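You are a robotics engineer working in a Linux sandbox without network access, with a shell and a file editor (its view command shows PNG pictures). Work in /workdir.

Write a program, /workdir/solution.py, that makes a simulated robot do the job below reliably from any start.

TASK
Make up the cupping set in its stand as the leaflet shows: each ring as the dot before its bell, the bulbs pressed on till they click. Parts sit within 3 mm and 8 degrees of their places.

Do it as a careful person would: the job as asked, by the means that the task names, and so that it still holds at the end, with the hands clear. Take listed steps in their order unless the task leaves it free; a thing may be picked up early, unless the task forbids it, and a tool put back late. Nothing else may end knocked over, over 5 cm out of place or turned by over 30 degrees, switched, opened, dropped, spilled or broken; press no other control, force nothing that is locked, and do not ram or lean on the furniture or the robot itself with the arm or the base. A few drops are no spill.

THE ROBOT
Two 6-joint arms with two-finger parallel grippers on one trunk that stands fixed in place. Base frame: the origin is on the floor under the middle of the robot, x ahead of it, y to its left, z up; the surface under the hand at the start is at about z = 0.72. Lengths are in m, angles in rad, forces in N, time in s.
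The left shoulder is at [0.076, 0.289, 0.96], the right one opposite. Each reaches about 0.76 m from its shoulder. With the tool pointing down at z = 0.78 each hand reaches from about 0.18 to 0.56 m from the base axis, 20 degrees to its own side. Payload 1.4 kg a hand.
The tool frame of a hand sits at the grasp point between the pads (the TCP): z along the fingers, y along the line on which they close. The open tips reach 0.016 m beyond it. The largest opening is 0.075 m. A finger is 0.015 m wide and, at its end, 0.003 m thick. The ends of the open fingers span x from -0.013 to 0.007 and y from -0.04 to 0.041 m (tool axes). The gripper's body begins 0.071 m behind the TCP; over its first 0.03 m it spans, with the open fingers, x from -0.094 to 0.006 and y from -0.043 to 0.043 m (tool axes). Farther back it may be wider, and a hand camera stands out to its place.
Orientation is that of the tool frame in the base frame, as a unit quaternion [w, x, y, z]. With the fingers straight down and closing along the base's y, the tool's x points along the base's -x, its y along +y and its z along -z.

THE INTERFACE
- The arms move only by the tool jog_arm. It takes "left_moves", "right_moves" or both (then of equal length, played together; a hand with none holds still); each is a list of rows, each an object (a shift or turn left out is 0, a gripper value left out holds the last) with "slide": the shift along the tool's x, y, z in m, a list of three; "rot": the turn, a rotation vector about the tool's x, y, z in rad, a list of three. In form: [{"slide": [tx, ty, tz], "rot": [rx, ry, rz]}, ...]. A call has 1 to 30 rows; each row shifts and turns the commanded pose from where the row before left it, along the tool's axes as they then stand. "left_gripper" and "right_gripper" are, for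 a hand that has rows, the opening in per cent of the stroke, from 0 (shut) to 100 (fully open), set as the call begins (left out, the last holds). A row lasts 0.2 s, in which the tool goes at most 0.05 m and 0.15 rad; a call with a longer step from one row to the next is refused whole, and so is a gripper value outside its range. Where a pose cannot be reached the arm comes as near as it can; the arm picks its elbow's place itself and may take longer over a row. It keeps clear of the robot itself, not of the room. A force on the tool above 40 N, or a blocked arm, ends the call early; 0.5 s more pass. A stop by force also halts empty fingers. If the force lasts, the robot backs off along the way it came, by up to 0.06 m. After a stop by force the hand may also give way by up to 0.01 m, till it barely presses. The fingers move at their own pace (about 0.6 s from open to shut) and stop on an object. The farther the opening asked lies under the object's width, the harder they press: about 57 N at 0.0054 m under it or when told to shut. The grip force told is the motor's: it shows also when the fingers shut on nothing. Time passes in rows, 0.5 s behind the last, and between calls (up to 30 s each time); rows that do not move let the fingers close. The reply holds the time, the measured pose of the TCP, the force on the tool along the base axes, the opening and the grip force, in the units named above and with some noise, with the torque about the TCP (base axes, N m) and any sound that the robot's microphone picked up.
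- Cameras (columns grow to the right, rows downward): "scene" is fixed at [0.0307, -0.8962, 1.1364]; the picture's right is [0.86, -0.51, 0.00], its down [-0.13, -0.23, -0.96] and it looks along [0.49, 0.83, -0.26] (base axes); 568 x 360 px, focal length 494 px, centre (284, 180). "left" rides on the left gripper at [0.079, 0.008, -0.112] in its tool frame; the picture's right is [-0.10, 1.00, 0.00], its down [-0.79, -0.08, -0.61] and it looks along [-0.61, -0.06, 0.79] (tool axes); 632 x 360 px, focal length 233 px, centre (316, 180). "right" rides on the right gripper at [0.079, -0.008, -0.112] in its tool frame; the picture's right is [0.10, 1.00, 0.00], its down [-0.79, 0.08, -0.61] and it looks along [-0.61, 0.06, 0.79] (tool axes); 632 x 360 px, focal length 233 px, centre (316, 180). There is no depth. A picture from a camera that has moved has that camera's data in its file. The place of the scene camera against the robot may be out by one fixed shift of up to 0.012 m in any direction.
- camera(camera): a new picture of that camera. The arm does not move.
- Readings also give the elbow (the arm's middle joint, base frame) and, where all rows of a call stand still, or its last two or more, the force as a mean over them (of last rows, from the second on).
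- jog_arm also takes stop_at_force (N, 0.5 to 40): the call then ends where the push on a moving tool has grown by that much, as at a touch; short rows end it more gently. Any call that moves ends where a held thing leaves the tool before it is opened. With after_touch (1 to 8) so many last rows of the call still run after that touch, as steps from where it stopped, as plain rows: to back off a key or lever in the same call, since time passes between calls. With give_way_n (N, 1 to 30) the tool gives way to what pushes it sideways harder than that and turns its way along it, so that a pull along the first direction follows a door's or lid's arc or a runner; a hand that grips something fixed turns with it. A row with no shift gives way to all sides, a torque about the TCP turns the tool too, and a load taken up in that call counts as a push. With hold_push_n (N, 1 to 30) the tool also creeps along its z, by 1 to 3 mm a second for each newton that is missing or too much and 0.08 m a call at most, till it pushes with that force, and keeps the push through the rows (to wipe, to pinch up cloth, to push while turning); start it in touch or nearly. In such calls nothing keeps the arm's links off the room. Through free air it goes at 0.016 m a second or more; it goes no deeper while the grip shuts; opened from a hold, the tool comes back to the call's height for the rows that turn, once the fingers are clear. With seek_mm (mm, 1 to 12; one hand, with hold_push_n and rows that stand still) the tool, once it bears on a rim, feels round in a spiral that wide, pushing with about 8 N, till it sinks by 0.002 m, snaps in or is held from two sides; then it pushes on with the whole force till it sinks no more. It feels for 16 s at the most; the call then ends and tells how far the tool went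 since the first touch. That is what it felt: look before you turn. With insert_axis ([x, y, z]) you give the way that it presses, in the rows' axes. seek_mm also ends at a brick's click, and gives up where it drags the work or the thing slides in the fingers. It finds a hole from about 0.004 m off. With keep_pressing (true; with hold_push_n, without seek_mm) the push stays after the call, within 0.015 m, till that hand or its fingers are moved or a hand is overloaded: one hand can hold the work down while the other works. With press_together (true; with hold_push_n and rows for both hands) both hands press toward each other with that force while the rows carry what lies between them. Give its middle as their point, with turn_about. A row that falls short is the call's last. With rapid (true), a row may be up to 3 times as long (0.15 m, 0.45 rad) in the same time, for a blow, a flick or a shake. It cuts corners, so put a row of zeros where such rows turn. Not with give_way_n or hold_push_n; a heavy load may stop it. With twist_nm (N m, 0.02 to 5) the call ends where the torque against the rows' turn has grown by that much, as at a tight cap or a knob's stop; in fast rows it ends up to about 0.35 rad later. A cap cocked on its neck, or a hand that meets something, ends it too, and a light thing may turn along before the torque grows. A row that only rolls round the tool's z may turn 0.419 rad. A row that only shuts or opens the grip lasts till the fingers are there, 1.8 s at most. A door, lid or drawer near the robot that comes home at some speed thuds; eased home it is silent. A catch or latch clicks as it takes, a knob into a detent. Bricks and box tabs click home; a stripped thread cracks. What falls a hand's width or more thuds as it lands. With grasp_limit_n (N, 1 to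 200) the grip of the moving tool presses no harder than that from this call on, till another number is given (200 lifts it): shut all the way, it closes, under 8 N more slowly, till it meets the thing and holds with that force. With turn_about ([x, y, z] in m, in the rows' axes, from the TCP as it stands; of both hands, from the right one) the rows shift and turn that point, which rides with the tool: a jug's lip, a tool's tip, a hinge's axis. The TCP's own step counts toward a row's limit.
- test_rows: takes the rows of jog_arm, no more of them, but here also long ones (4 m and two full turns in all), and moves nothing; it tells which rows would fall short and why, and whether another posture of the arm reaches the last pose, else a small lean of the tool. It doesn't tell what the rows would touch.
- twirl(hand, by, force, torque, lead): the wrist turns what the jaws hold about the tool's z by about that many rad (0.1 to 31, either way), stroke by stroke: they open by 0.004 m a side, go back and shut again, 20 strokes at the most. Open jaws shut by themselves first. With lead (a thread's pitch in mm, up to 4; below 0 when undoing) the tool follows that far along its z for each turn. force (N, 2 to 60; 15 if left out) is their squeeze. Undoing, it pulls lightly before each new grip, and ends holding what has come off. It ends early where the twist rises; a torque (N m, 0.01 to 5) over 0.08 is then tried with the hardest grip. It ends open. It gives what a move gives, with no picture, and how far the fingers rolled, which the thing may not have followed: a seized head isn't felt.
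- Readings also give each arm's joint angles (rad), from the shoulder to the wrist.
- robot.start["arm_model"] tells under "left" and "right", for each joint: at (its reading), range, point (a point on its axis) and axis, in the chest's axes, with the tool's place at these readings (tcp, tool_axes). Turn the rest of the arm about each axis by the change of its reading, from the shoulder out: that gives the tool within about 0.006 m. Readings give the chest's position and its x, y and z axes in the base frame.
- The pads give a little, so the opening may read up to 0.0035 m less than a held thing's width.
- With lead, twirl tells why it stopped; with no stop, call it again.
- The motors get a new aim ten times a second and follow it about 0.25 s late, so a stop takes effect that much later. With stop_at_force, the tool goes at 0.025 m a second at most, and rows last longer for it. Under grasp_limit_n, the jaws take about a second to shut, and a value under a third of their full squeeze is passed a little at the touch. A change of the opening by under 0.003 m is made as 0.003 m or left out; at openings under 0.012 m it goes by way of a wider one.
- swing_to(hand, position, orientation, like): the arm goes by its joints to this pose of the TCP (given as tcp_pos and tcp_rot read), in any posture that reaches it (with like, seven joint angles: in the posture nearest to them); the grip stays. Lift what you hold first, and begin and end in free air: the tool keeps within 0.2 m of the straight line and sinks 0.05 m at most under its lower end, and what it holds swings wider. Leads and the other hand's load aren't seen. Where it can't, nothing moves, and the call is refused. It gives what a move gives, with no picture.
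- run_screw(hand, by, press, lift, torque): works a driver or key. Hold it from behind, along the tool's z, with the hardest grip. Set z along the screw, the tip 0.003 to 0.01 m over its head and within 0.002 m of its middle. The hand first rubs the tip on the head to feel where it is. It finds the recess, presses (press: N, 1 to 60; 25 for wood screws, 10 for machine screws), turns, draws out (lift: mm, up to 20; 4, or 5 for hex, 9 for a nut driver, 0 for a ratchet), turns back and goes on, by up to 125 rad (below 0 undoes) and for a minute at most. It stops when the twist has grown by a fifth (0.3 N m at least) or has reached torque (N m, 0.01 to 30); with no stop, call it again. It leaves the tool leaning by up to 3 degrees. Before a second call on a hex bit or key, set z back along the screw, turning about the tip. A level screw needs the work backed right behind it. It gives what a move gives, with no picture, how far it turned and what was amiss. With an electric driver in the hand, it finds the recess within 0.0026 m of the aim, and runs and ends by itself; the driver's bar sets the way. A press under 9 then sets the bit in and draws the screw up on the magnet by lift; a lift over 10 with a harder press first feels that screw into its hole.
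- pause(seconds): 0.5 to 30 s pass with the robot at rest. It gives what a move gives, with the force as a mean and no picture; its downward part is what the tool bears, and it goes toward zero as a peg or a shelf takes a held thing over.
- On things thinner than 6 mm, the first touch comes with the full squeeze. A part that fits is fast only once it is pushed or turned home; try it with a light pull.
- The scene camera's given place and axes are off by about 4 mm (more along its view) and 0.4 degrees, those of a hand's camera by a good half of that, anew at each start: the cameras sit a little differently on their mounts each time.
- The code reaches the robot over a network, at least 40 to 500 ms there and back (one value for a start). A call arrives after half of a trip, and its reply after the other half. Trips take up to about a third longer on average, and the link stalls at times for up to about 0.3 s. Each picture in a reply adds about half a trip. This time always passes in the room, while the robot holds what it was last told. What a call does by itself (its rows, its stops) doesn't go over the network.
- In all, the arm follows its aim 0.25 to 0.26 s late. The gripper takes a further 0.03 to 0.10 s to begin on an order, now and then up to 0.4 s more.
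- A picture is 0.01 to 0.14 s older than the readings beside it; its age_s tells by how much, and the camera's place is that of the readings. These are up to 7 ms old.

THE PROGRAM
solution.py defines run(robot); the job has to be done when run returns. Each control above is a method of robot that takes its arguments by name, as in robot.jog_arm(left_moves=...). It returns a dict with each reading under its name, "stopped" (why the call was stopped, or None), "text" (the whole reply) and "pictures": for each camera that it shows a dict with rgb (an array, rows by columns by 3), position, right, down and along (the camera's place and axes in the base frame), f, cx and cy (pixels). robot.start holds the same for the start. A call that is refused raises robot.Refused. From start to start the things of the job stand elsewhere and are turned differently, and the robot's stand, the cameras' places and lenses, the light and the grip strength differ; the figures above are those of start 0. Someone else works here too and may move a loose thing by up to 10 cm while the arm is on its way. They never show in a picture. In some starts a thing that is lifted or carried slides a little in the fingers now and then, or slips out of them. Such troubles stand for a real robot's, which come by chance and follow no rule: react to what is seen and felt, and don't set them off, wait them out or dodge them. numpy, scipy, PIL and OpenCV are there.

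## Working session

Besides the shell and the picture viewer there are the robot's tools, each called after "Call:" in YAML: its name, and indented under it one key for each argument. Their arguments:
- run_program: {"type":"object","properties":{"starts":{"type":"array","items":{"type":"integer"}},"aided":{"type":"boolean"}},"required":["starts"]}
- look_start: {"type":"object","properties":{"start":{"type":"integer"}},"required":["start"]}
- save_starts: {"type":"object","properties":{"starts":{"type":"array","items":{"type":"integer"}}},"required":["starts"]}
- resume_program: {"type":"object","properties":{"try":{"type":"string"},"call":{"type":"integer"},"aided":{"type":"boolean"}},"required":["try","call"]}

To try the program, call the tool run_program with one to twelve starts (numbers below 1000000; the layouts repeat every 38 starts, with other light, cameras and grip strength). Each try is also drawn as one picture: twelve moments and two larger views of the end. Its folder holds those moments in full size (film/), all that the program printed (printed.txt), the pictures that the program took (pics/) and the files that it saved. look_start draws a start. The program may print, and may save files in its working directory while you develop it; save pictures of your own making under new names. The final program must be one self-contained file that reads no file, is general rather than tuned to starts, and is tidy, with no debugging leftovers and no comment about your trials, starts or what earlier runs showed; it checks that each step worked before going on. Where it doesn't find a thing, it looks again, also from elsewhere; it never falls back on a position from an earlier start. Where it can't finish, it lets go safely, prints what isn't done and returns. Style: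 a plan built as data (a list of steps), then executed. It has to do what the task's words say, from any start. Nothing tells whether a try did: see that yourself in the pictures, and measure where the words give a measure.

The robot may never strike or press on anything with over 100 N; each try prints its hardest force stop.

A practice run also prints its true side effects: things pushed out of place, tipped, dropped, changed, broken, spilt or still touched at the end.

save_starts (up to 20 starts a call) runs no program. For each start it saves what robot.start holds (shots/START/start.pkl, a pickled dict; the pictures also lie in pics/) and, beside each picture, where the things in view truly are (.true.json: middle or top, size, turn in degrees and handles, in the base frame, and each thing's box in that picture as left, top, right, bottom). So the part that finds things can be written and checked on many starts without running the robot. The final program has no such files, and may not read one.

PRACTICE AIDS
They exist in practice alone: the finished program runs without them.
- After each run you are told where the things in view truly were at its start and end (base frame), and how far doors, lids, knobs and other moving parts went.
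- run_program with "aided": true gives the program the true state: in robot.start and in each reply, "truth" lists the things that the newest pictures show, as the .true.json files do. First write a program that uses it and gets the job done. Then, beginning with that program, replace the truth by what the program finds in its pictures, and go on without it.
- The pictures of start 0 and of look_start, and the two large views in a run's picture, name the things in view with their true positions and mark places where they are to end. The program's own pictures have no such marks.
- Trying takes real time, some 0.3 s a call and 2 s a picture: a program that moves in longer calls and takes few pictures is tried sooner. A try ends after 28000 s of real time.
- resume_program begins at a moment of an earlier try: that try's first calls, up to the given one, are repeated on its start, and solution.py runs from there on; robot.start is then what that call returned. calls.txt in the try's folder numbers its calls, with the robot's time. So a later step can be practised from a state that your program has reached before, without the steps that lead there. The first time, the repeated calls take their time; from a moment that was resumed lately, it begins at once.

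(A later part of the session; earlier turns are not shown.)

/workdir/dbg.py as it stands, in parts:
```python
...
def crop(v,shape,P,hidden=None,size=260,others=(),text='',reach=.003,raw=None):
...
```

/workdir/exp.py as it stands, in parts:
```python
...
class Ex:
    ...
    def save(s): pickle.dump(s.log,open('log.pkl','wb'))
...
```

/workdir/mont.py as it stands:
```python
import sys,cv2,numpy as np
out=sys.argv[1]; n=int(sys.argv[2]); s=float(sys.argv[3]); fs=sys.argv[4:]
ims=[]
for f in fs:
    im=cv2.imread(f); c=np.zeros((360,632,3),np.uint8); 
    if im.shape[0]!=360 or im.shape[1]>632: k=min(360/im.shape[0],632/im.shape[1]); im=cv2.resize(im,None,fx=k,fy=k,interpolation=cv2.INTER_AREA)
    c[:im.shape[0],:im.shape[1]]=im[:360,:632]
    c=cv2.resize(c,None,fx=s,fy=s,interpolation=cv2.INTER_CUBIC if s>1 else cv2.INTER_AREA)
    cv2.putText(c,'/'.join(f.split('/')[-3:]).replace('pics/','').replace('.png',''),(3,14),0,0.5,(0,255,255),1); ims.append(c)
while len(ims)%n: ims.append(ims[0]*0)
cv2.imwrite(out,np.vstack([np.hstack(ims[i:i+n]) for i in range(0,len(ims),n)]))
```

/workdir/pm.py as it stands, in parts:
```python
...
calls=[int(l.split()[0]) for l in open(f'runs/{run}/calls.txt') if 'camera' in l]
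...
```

```bash
cd /workdir; ls runs/031_start107 runs/031_start107/film; ls runs/031_start107/pics | wc -l; head -c 1500 runs/031_start107/calls.txt; grep -c . runs/031_start107/calls.txt; grep -n -i "thud\|heard\|snap\|left the tool" runs/031_start10[137]/calls.txt | cut -c1-200 | head -30
```

```text
runs/031_start107:
calls.txt
film
film.png
pics
printed.txt
solution.py

runs/031_start107/film:
00_0s.png
01_61s.png
02_122s.png
03_198s.png
04_319s.png
05_547s.png
06_793s.png
07_1115s.png
08_1389s.png
09_1719s.png
10_2007s.png
11_2352s.png
714
1 4.1 s jog_arm
2 9.2 s jog_arm
3 9.7 s camera
4 15.8 s jog_arm
5 16.2 s camera
6 20.9 s jog_arm
7 21.3 s camera
8 25.0 s jog_arm
9 25.3 s camera
10 31.9 s jog_arm
11 32.2 s camera
12 39.0 s jog_arm
13 39.3 s camera
14 44.2 s jog_arm
15 44.6 s camera
16 49.5 s jog_arm
17 53.9 s jog_arm
18 54.3 s camera
19 60.9 s jog_arm
20 61.2 s camera
21 66.2 s jog_arm
22 66.5 s camera
23 70.1 s jog_arm
24 70.5 s camera
25 76.8 s jog_arm
26 77.2 s camera
27 84.0 s jog_arm
28 84.4 s camera
29 89.4 s jog_arm
30 89.7 s camera
31 115.8 s jog_arm
32 121.8 s jog_arm
33 122.1 s camera
34 124.6 s jog_arm
35 125.8 s jog_arm
36 126.3 s camera
37 127.8 s jog_arm
38 129.2 s jog_arm
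39 129.5 s camera
40 130.8 s jog_arm
41 131.9 s jog_arm
42 133.0 s jog_arm
43 134.1 s jog_arm
44 136.1 s jog_arm
45 136.5 s camera
46 138.6 s jog_arm
47 139.0 s camera
48 145.7 s jog_arm
49 146.0 s camera
50 147.6 s jog_arm
51 148.9 s jog_arm
52 149.3 s camera
53 150.7 s jog_arm
54 151.8 s jog_arm
55 153.5 s jog_arm
56 156.0 s jog_arm
57 156.3 s camera
58 159.0 s jog_arm
59 159.4 s camera
60 161.4 s jog_arm
61 163.0 s jog_arm
62 164.7 s jog_arm
63 165.2 s camera
64 166.9 s jog_arm
65 178.8 s jog_arm
66 184.7 s jog_arm
67 185.1 s camera
68 188.3 s jog_arm
69 189.8 s jog_arm
70 190.1 s camera
71 191.7 s jog_arm
72 193.1 s jog_arm
73 193.4 s camera
74 194.8 s jog_arm
75 195.9 s jog_arm
76 198.4 s jog_arm
77 198.8 s camera
78 200.9 s jog_arm
79 201.3 s camera
80 207.7 s jog_arm
81 208.0 s camera
82 209.7 s jog_arm
83 210.9 s jog1101
```

View /workdir/runs/031_start107/film.png

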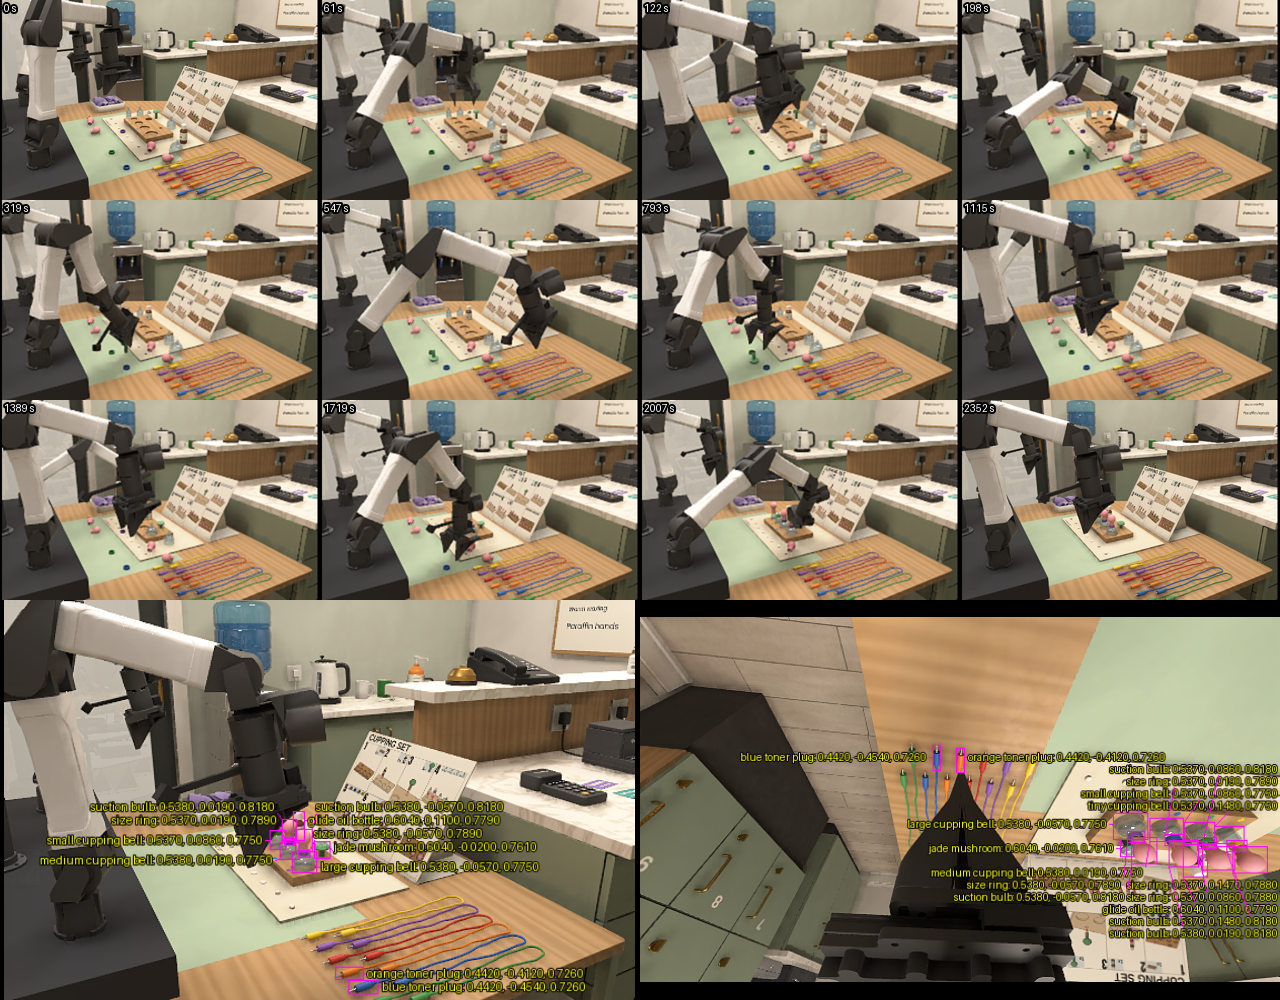

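```bash
cd /workdir && ls runs/031_start100/pics | tail -8; cat > z1.py <<'E'
import sys,glob,json,os
import numpy as np, cv2
from PIL import Image, ImageDraw
run=sys.argv[1]; starts=sys.argv[2:]
tiles=[]
for s in starts:
    fs=sorted(glob.glob(f'runs/{run}_start{s}/pics/*.png'), key=lambda f:int(os.path.basename(f).split('_')[0]))[-2:]
    for f in fs:
        im=np.array(Image.open(f).convert('RGB')).astype(float)
        r,g,b=im[...,0]+5,im[...,1]+5,im[...,2]+5
        m=((np.log(r/g)>.3)&(np.log(g/b)<.12)&(r>90)).astype(np.uint8)
        m=cv2.morphologyEx(m,cv2.MORPH_OPEN,np.ones((9,9),np.uint8))
        ys,xs=np.nonzero(m)
        cx,cy=(np.median(xs),np.median(ys)) if len(xs) else (316,120)
        x0=int(np.clip(cx-150,0,632-300)); y0=int(np.clip(cy-110,0,360-170))
        t=Image.open(f).convert('RGB').crop((x0,y0,x0+300,y0+170)).resize((660,374),Image.LANCZOS)
        ImageDraw.Draw(t).text((4,4),s+' '+os.path.basename(f),fill=(255,0,0))
        tiles.append(t)
W=Image.new('RGB',(1320,374*((len(tiles)+1)//2)))
for k,t in enumerate(tiles): W.paste(t,(660*(k%2),374*(k//2)))
W.save('tmp/a.png')
E
python z1.py 031 100 101 102 103
```

```text
799_left.json
799_left.png
810_left.json
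810_left.png
813_left.json
813_left.png
816_right.json
816_right.png
```

View /workdir/tmp/a.png

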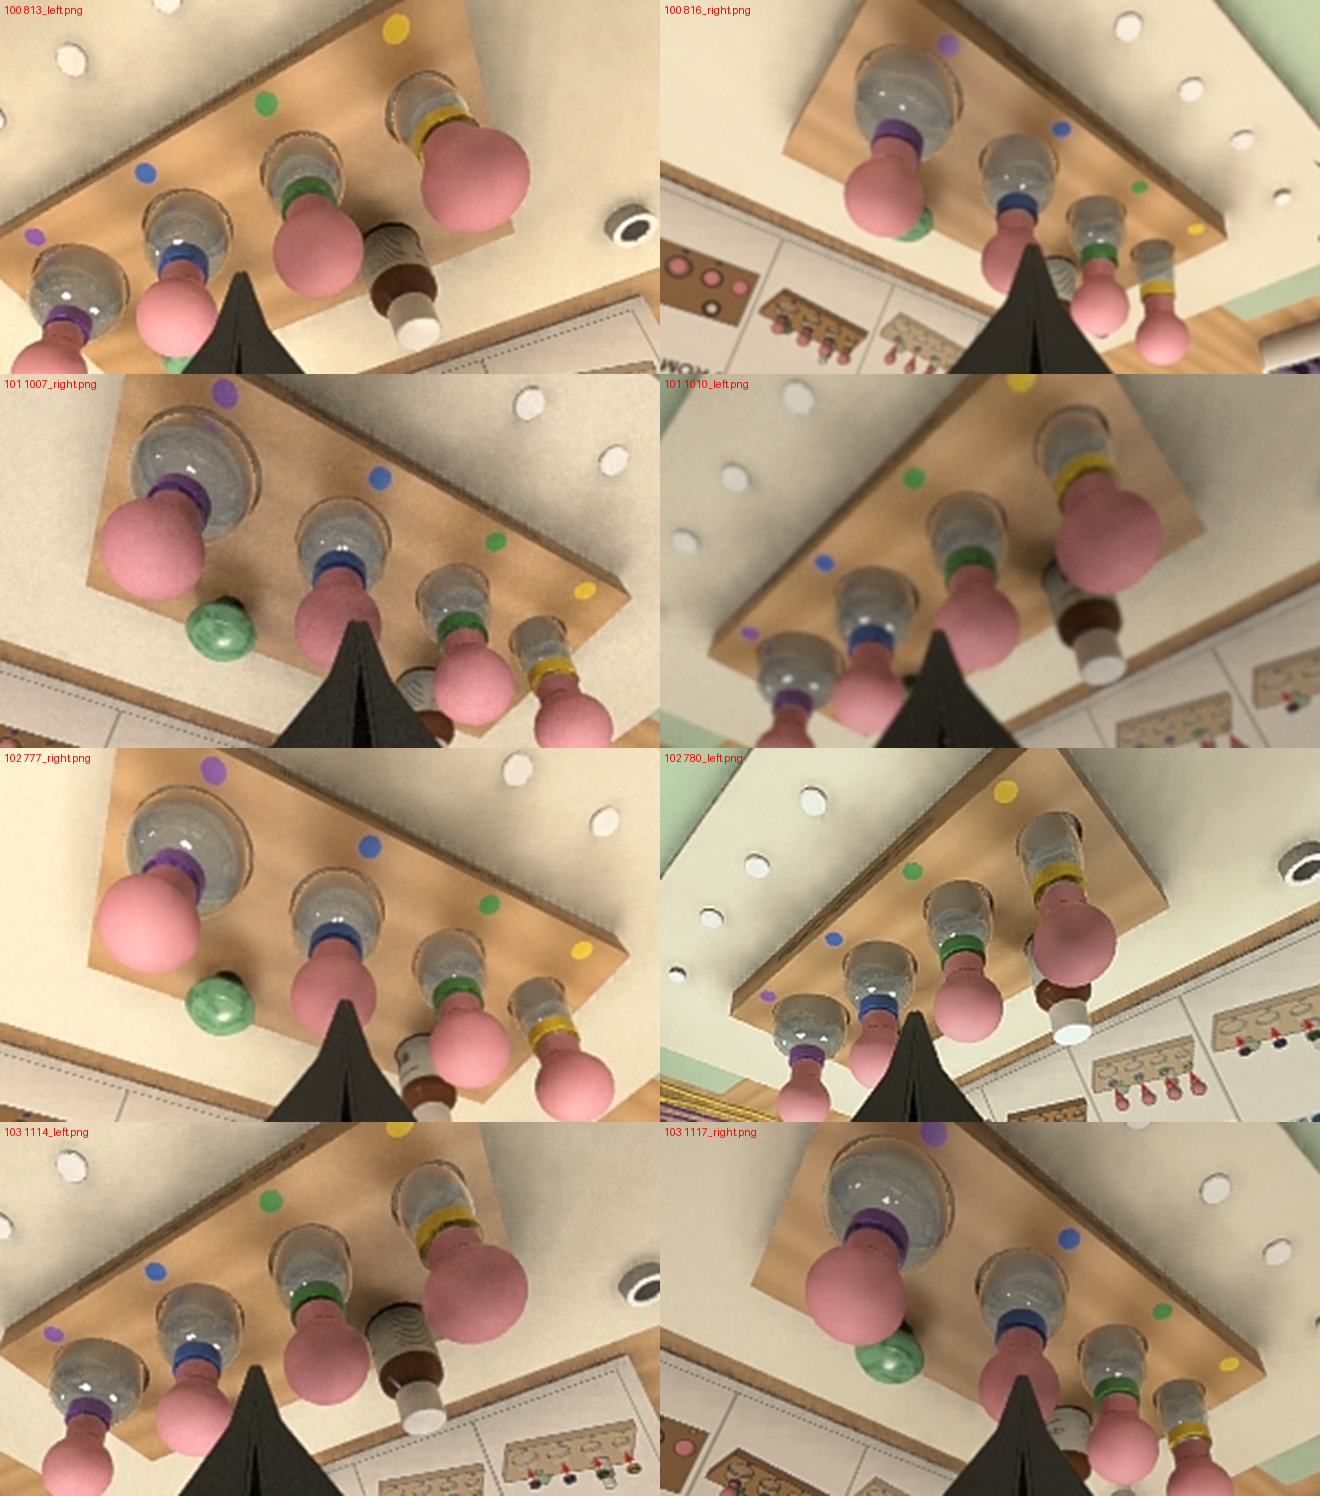

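```bash
cd /workdir && python z1.py 031 104 105 106 107 && cp tmp/a.png tmp/b.png && python z1.py 031 108 109 110 111
```

```text
(no output)
```

View /workdir/tmp/b.png

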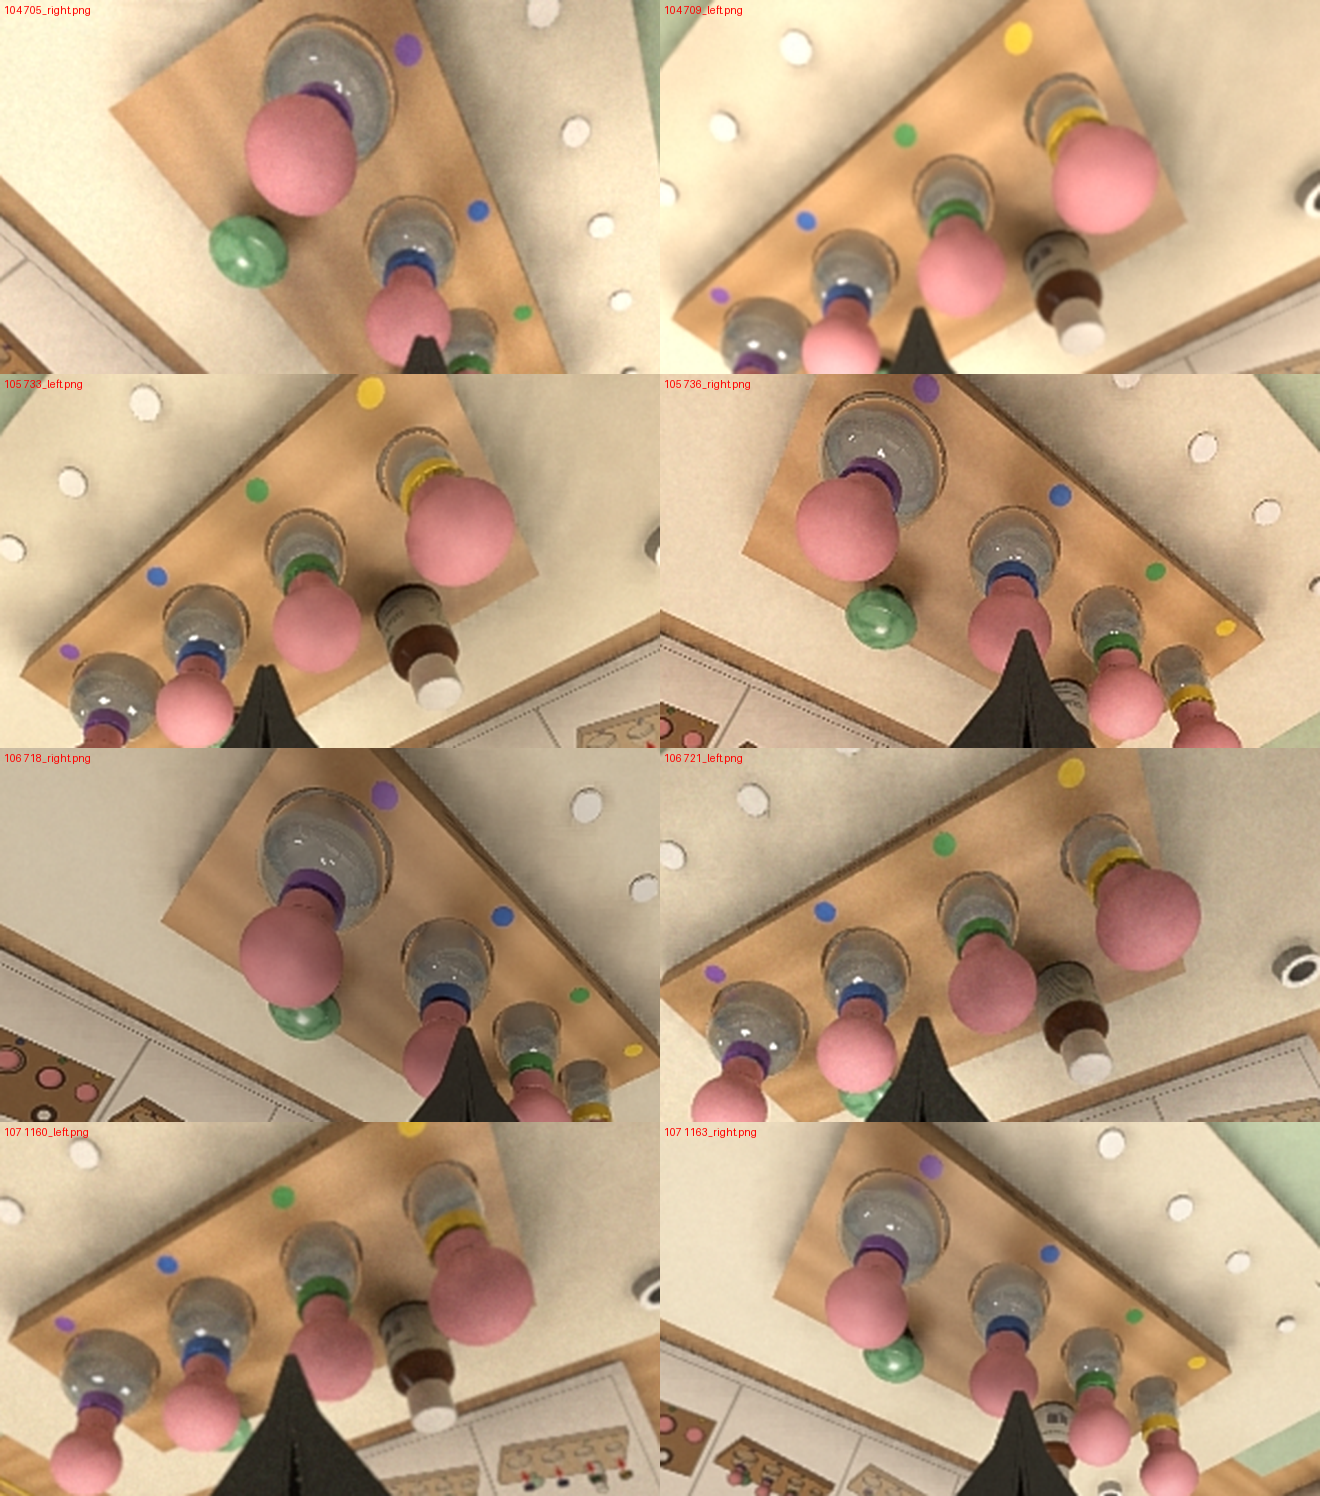

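View /workdir/tmp/a.png

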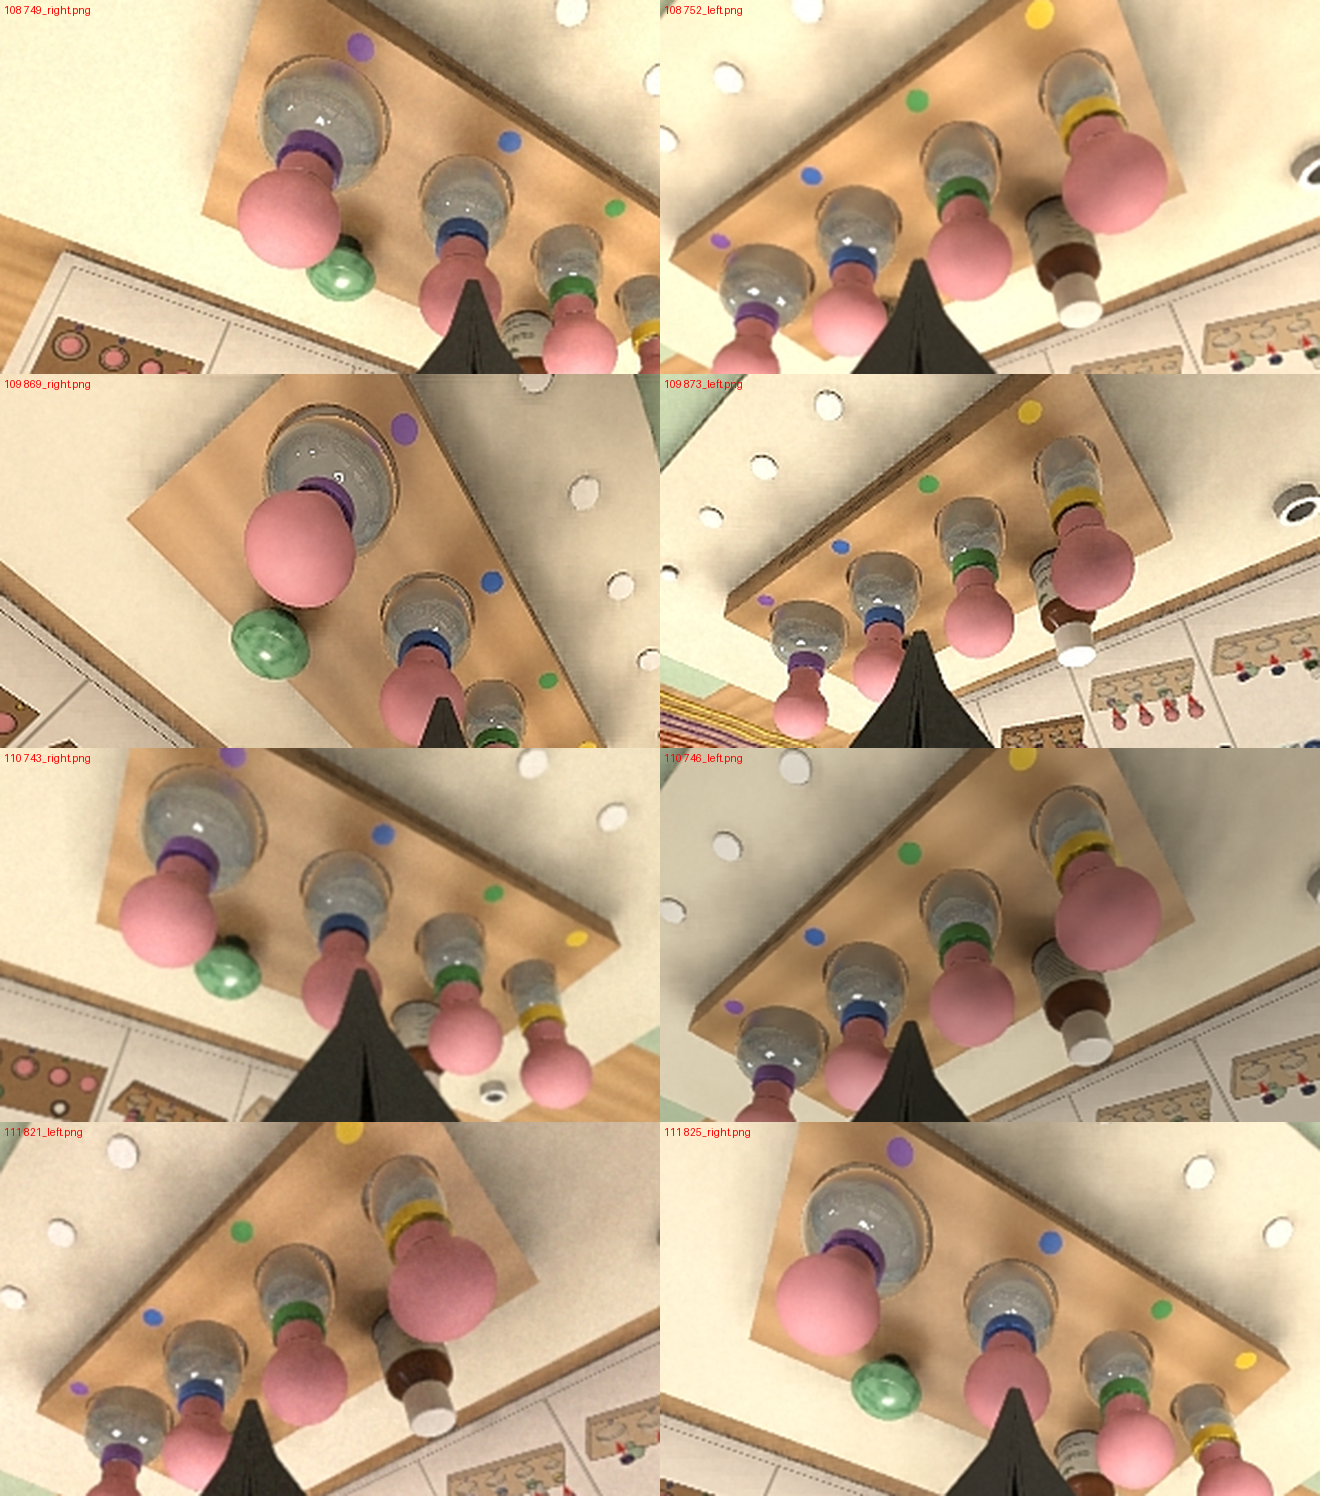

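```bash
cd /workdir; cat pm.py; for s in 101 103 107; do echo == $s; grep -n swing runs/031_start$s/calls.txt; python - <<E
import re
L=[l.split() for l in open('runs/031_start$s/calls.txt')]
t=[float(l[1]) for l in L]
print([(L[i][0],int(t[i]),int(t[i]-t[i-1])) for i in range(1,len(L)) if t[i]-t[i-1]>14])
E
done
```

```text
"""pm.py RUN from to [cols scale] : montage of the pictures of the camera calls in this range"""
import sys,glob,subprocess
run=sys.argv[1];a,b=map(int,sys.argv[2:4]);cols=sys.argv[4] if len(sys.argv)>4 else '2';sc=sys.argv[5] if len(sys.argv)>5 else '1'
calls=[int(l.split()[0]) for l in open(f'runs/{run}/calls.txt') if 'camera' in l]
pics=sorted([p for p in glob.glob(f'runs/{run}/pics/*.png') if '/000_' not in p],key=lambda p:int(p.split('/')[-1].split('_')[0]))
print(len(calls),len(pics))
sel=[(c,p) for c,p in zip(calls,pics) if a<=c<=b];print([(c,p.split('/')[-1]) for c,p in sel])
subprocess.run(['python','mont.py','tmp/a.png',cols,sc]+[p for _,p in sel])
== 101
[('32', 114, 23), ('158', 364, 26)]
== 103
[('31', 114, 26), ('361', 645, 23), ('395', 710, 21)]
== 107
150:150 323.4 s swing_to
309:309 893.2 s swing_to
381:381 1070.9 s swing_to
383:383 1073.0 s swing_to
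385:385 1075.2 s swing_to
387:387 1077.3 s swing_to
389:389 1079.5 s swing_to
391:391 1081.7 s swing_to
393:393 1083.8 s swing_to
[('31', 115, 26), ('179', 420, 19), ('205', 516, 26), ('230', 620, 37), ('235', 650, 22), ('276', 792, 35), ('290', 859, 21), ('338', 997, 29), ('421', 1184, 25), ('688', 1648, 21), ('724', 1718, 18)]
```

```bash
cd /workdir && python pm.py 031_start107 128 156 3 0.7 && cp tmp/a.png tmp/b.png && python pm.py 031_start107 290 314 3 0.7 && cp tmp/a.png tmp/c.png && python pm.py 031_start107 366 398 3 0.7
```

```text
354 354
[(128, '156_right.png'), (130, '158_right.png'), (134, '162_right.png'), (137, '166_right.png'), (140, '169_right.png'), (143, '172_right.png'), (146, '175_right.png'), (148, '178_right.png'), (155, '185_right.png')]
354 354
[(291, '336_right.png'), (293, '338_right.png'), (296, '341_right.png'), (299, '344_right.png'), (304, '349_right.png'), (306, '351_right.png'), (314, '360_right.png')]
354 354
[(366, '414_right.png'), (370, '419_left.png'), (373, '422_left.png'), (376, '425_left.png'), (397, '446_left.png')]
```

View /workdir/tmp/b.png

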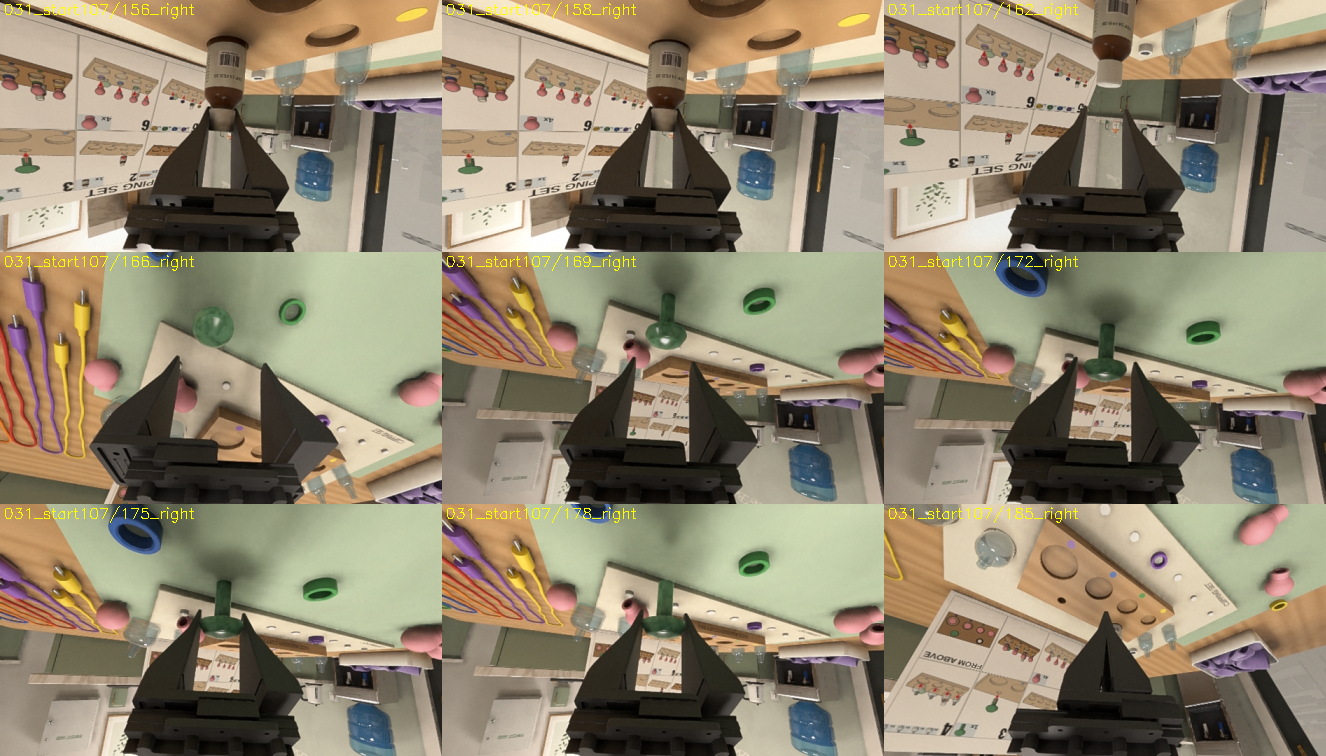

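View /workdir/tmp/c.png

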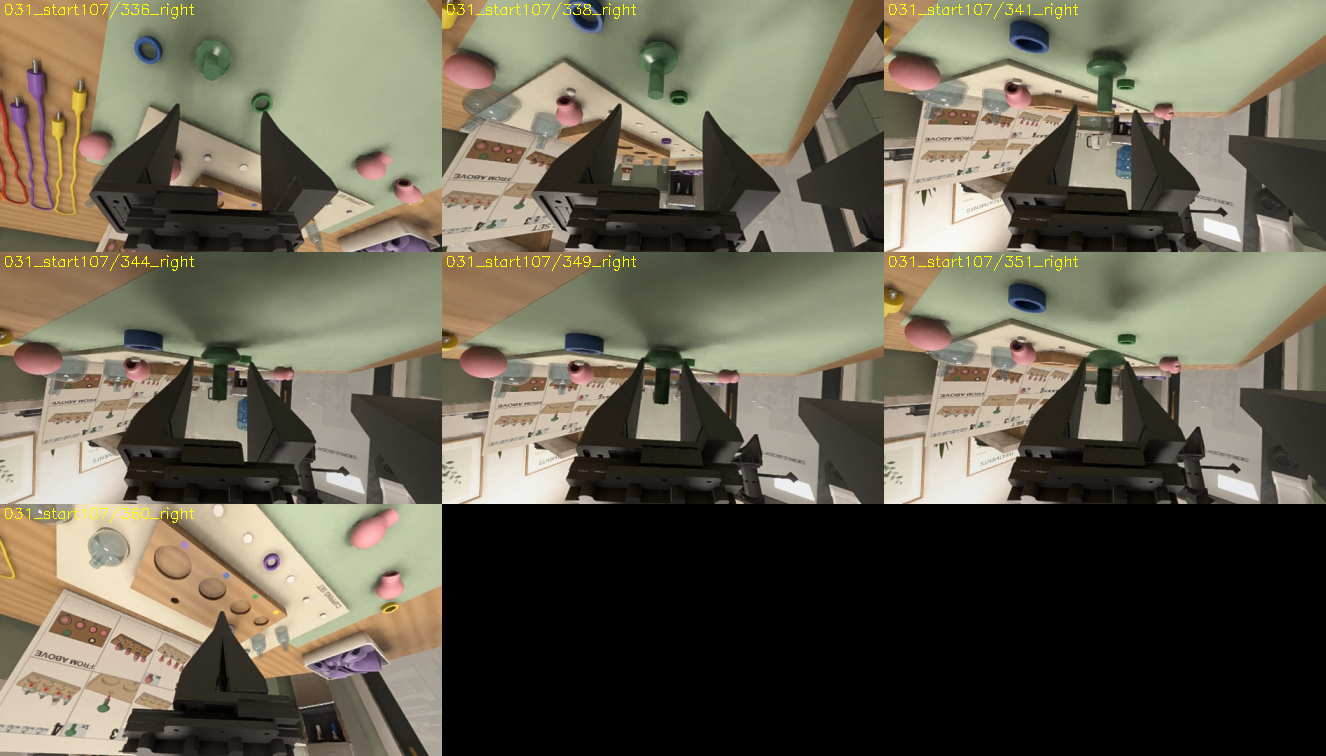

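View /workdir/tmp/a.png

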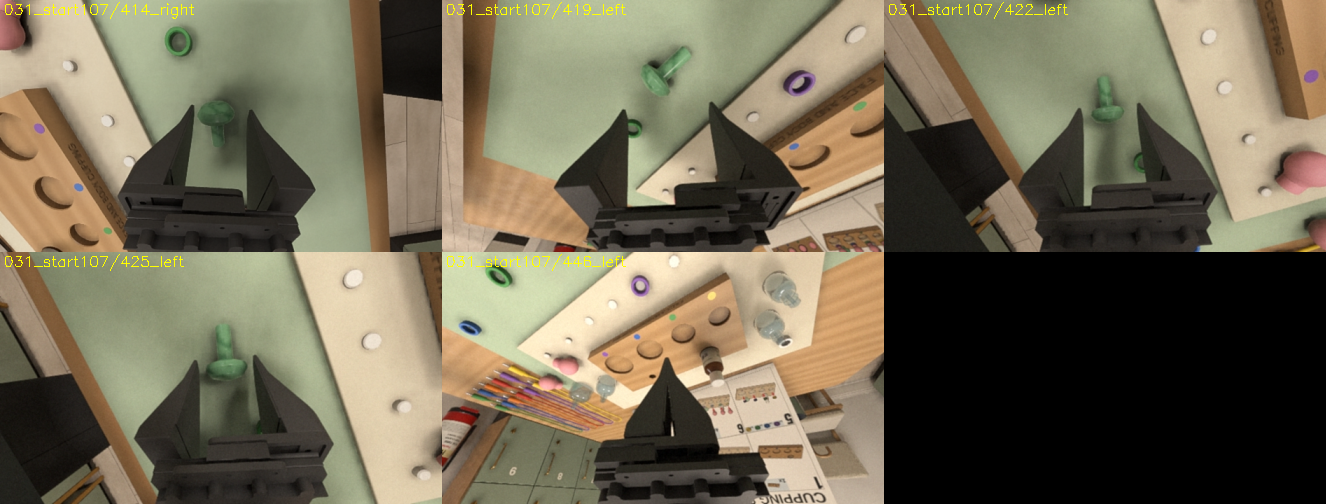

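```bash
cd /workdir && cat > sv.py <<'E'
"""sv.py RUN.. : call ranges of the surveys in an unaided run"""
import sys
for run in sys.argv[1:]:
    L=[l.split() for l in open(f'runs/{run}/calls.txt')]
    cams=[(int(l[0]),float(l[1])) for l in L if l[3]=='camera']
    out=[];cur=[]
    for a,b in zip(cams,cams[1:]):
        if b[1]-a[1]>3.2 and b[0]-a[0]<=4: cur.append(b)
        else:
            if len(cur)>=9: out.append((cur[0],cur[-1]))
            cur=[]
    if len(cur)>=9: out.append((cur[0],cur[-1]))
    print(run,out)
E
python sv.py 031_start101 031_start103 031_start104 031_start109
```

```text
031_start101 [((5, 13.6), (36, 119.3)), ((125, 245.5), (163, 377.8)), ((679, 1179.2), (717, 1289.7))]
031_start103 [((5, 13.9), (36, 124.6)), ((679, 1168.8), (726, 1297.0)), ((908, 1539.0), (940, 1637.2))]
031_start104 [((5, 12.8), (36, 107.8)), ((138, 242.1), (176, 351.1))]
031_start109 [((11, 26.4), (36, 122.7)), ((210, 368.7), (232, 427.8))]
```

```bash
cd /workdir && python pm.py 031_start101 655 686 3 0.7 && cp tmp/a.png tmp/b.png && python pm.py 031_start103 655 686 3 0.7
```

```text
295 295
[(656, '708_left.png'), (658, '710_left.png'), (662, '714_left.png'), (669, '721_left.png'), (671, '723_left.png'), (673, '725_left.png'), (675, '727_left.png'), (679, '731_left.png'), (682, '734_left.png'), (684, '737_left.png')]
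328 328
[(655, '708_right.png'), (659, '712_right.png'), (664, '717_right.png'), (666, '719_right.png'), (670, '723_right.png'), (677, '730_right.png'), (679, '733_right.png'), (683, '737_right.png')]
```

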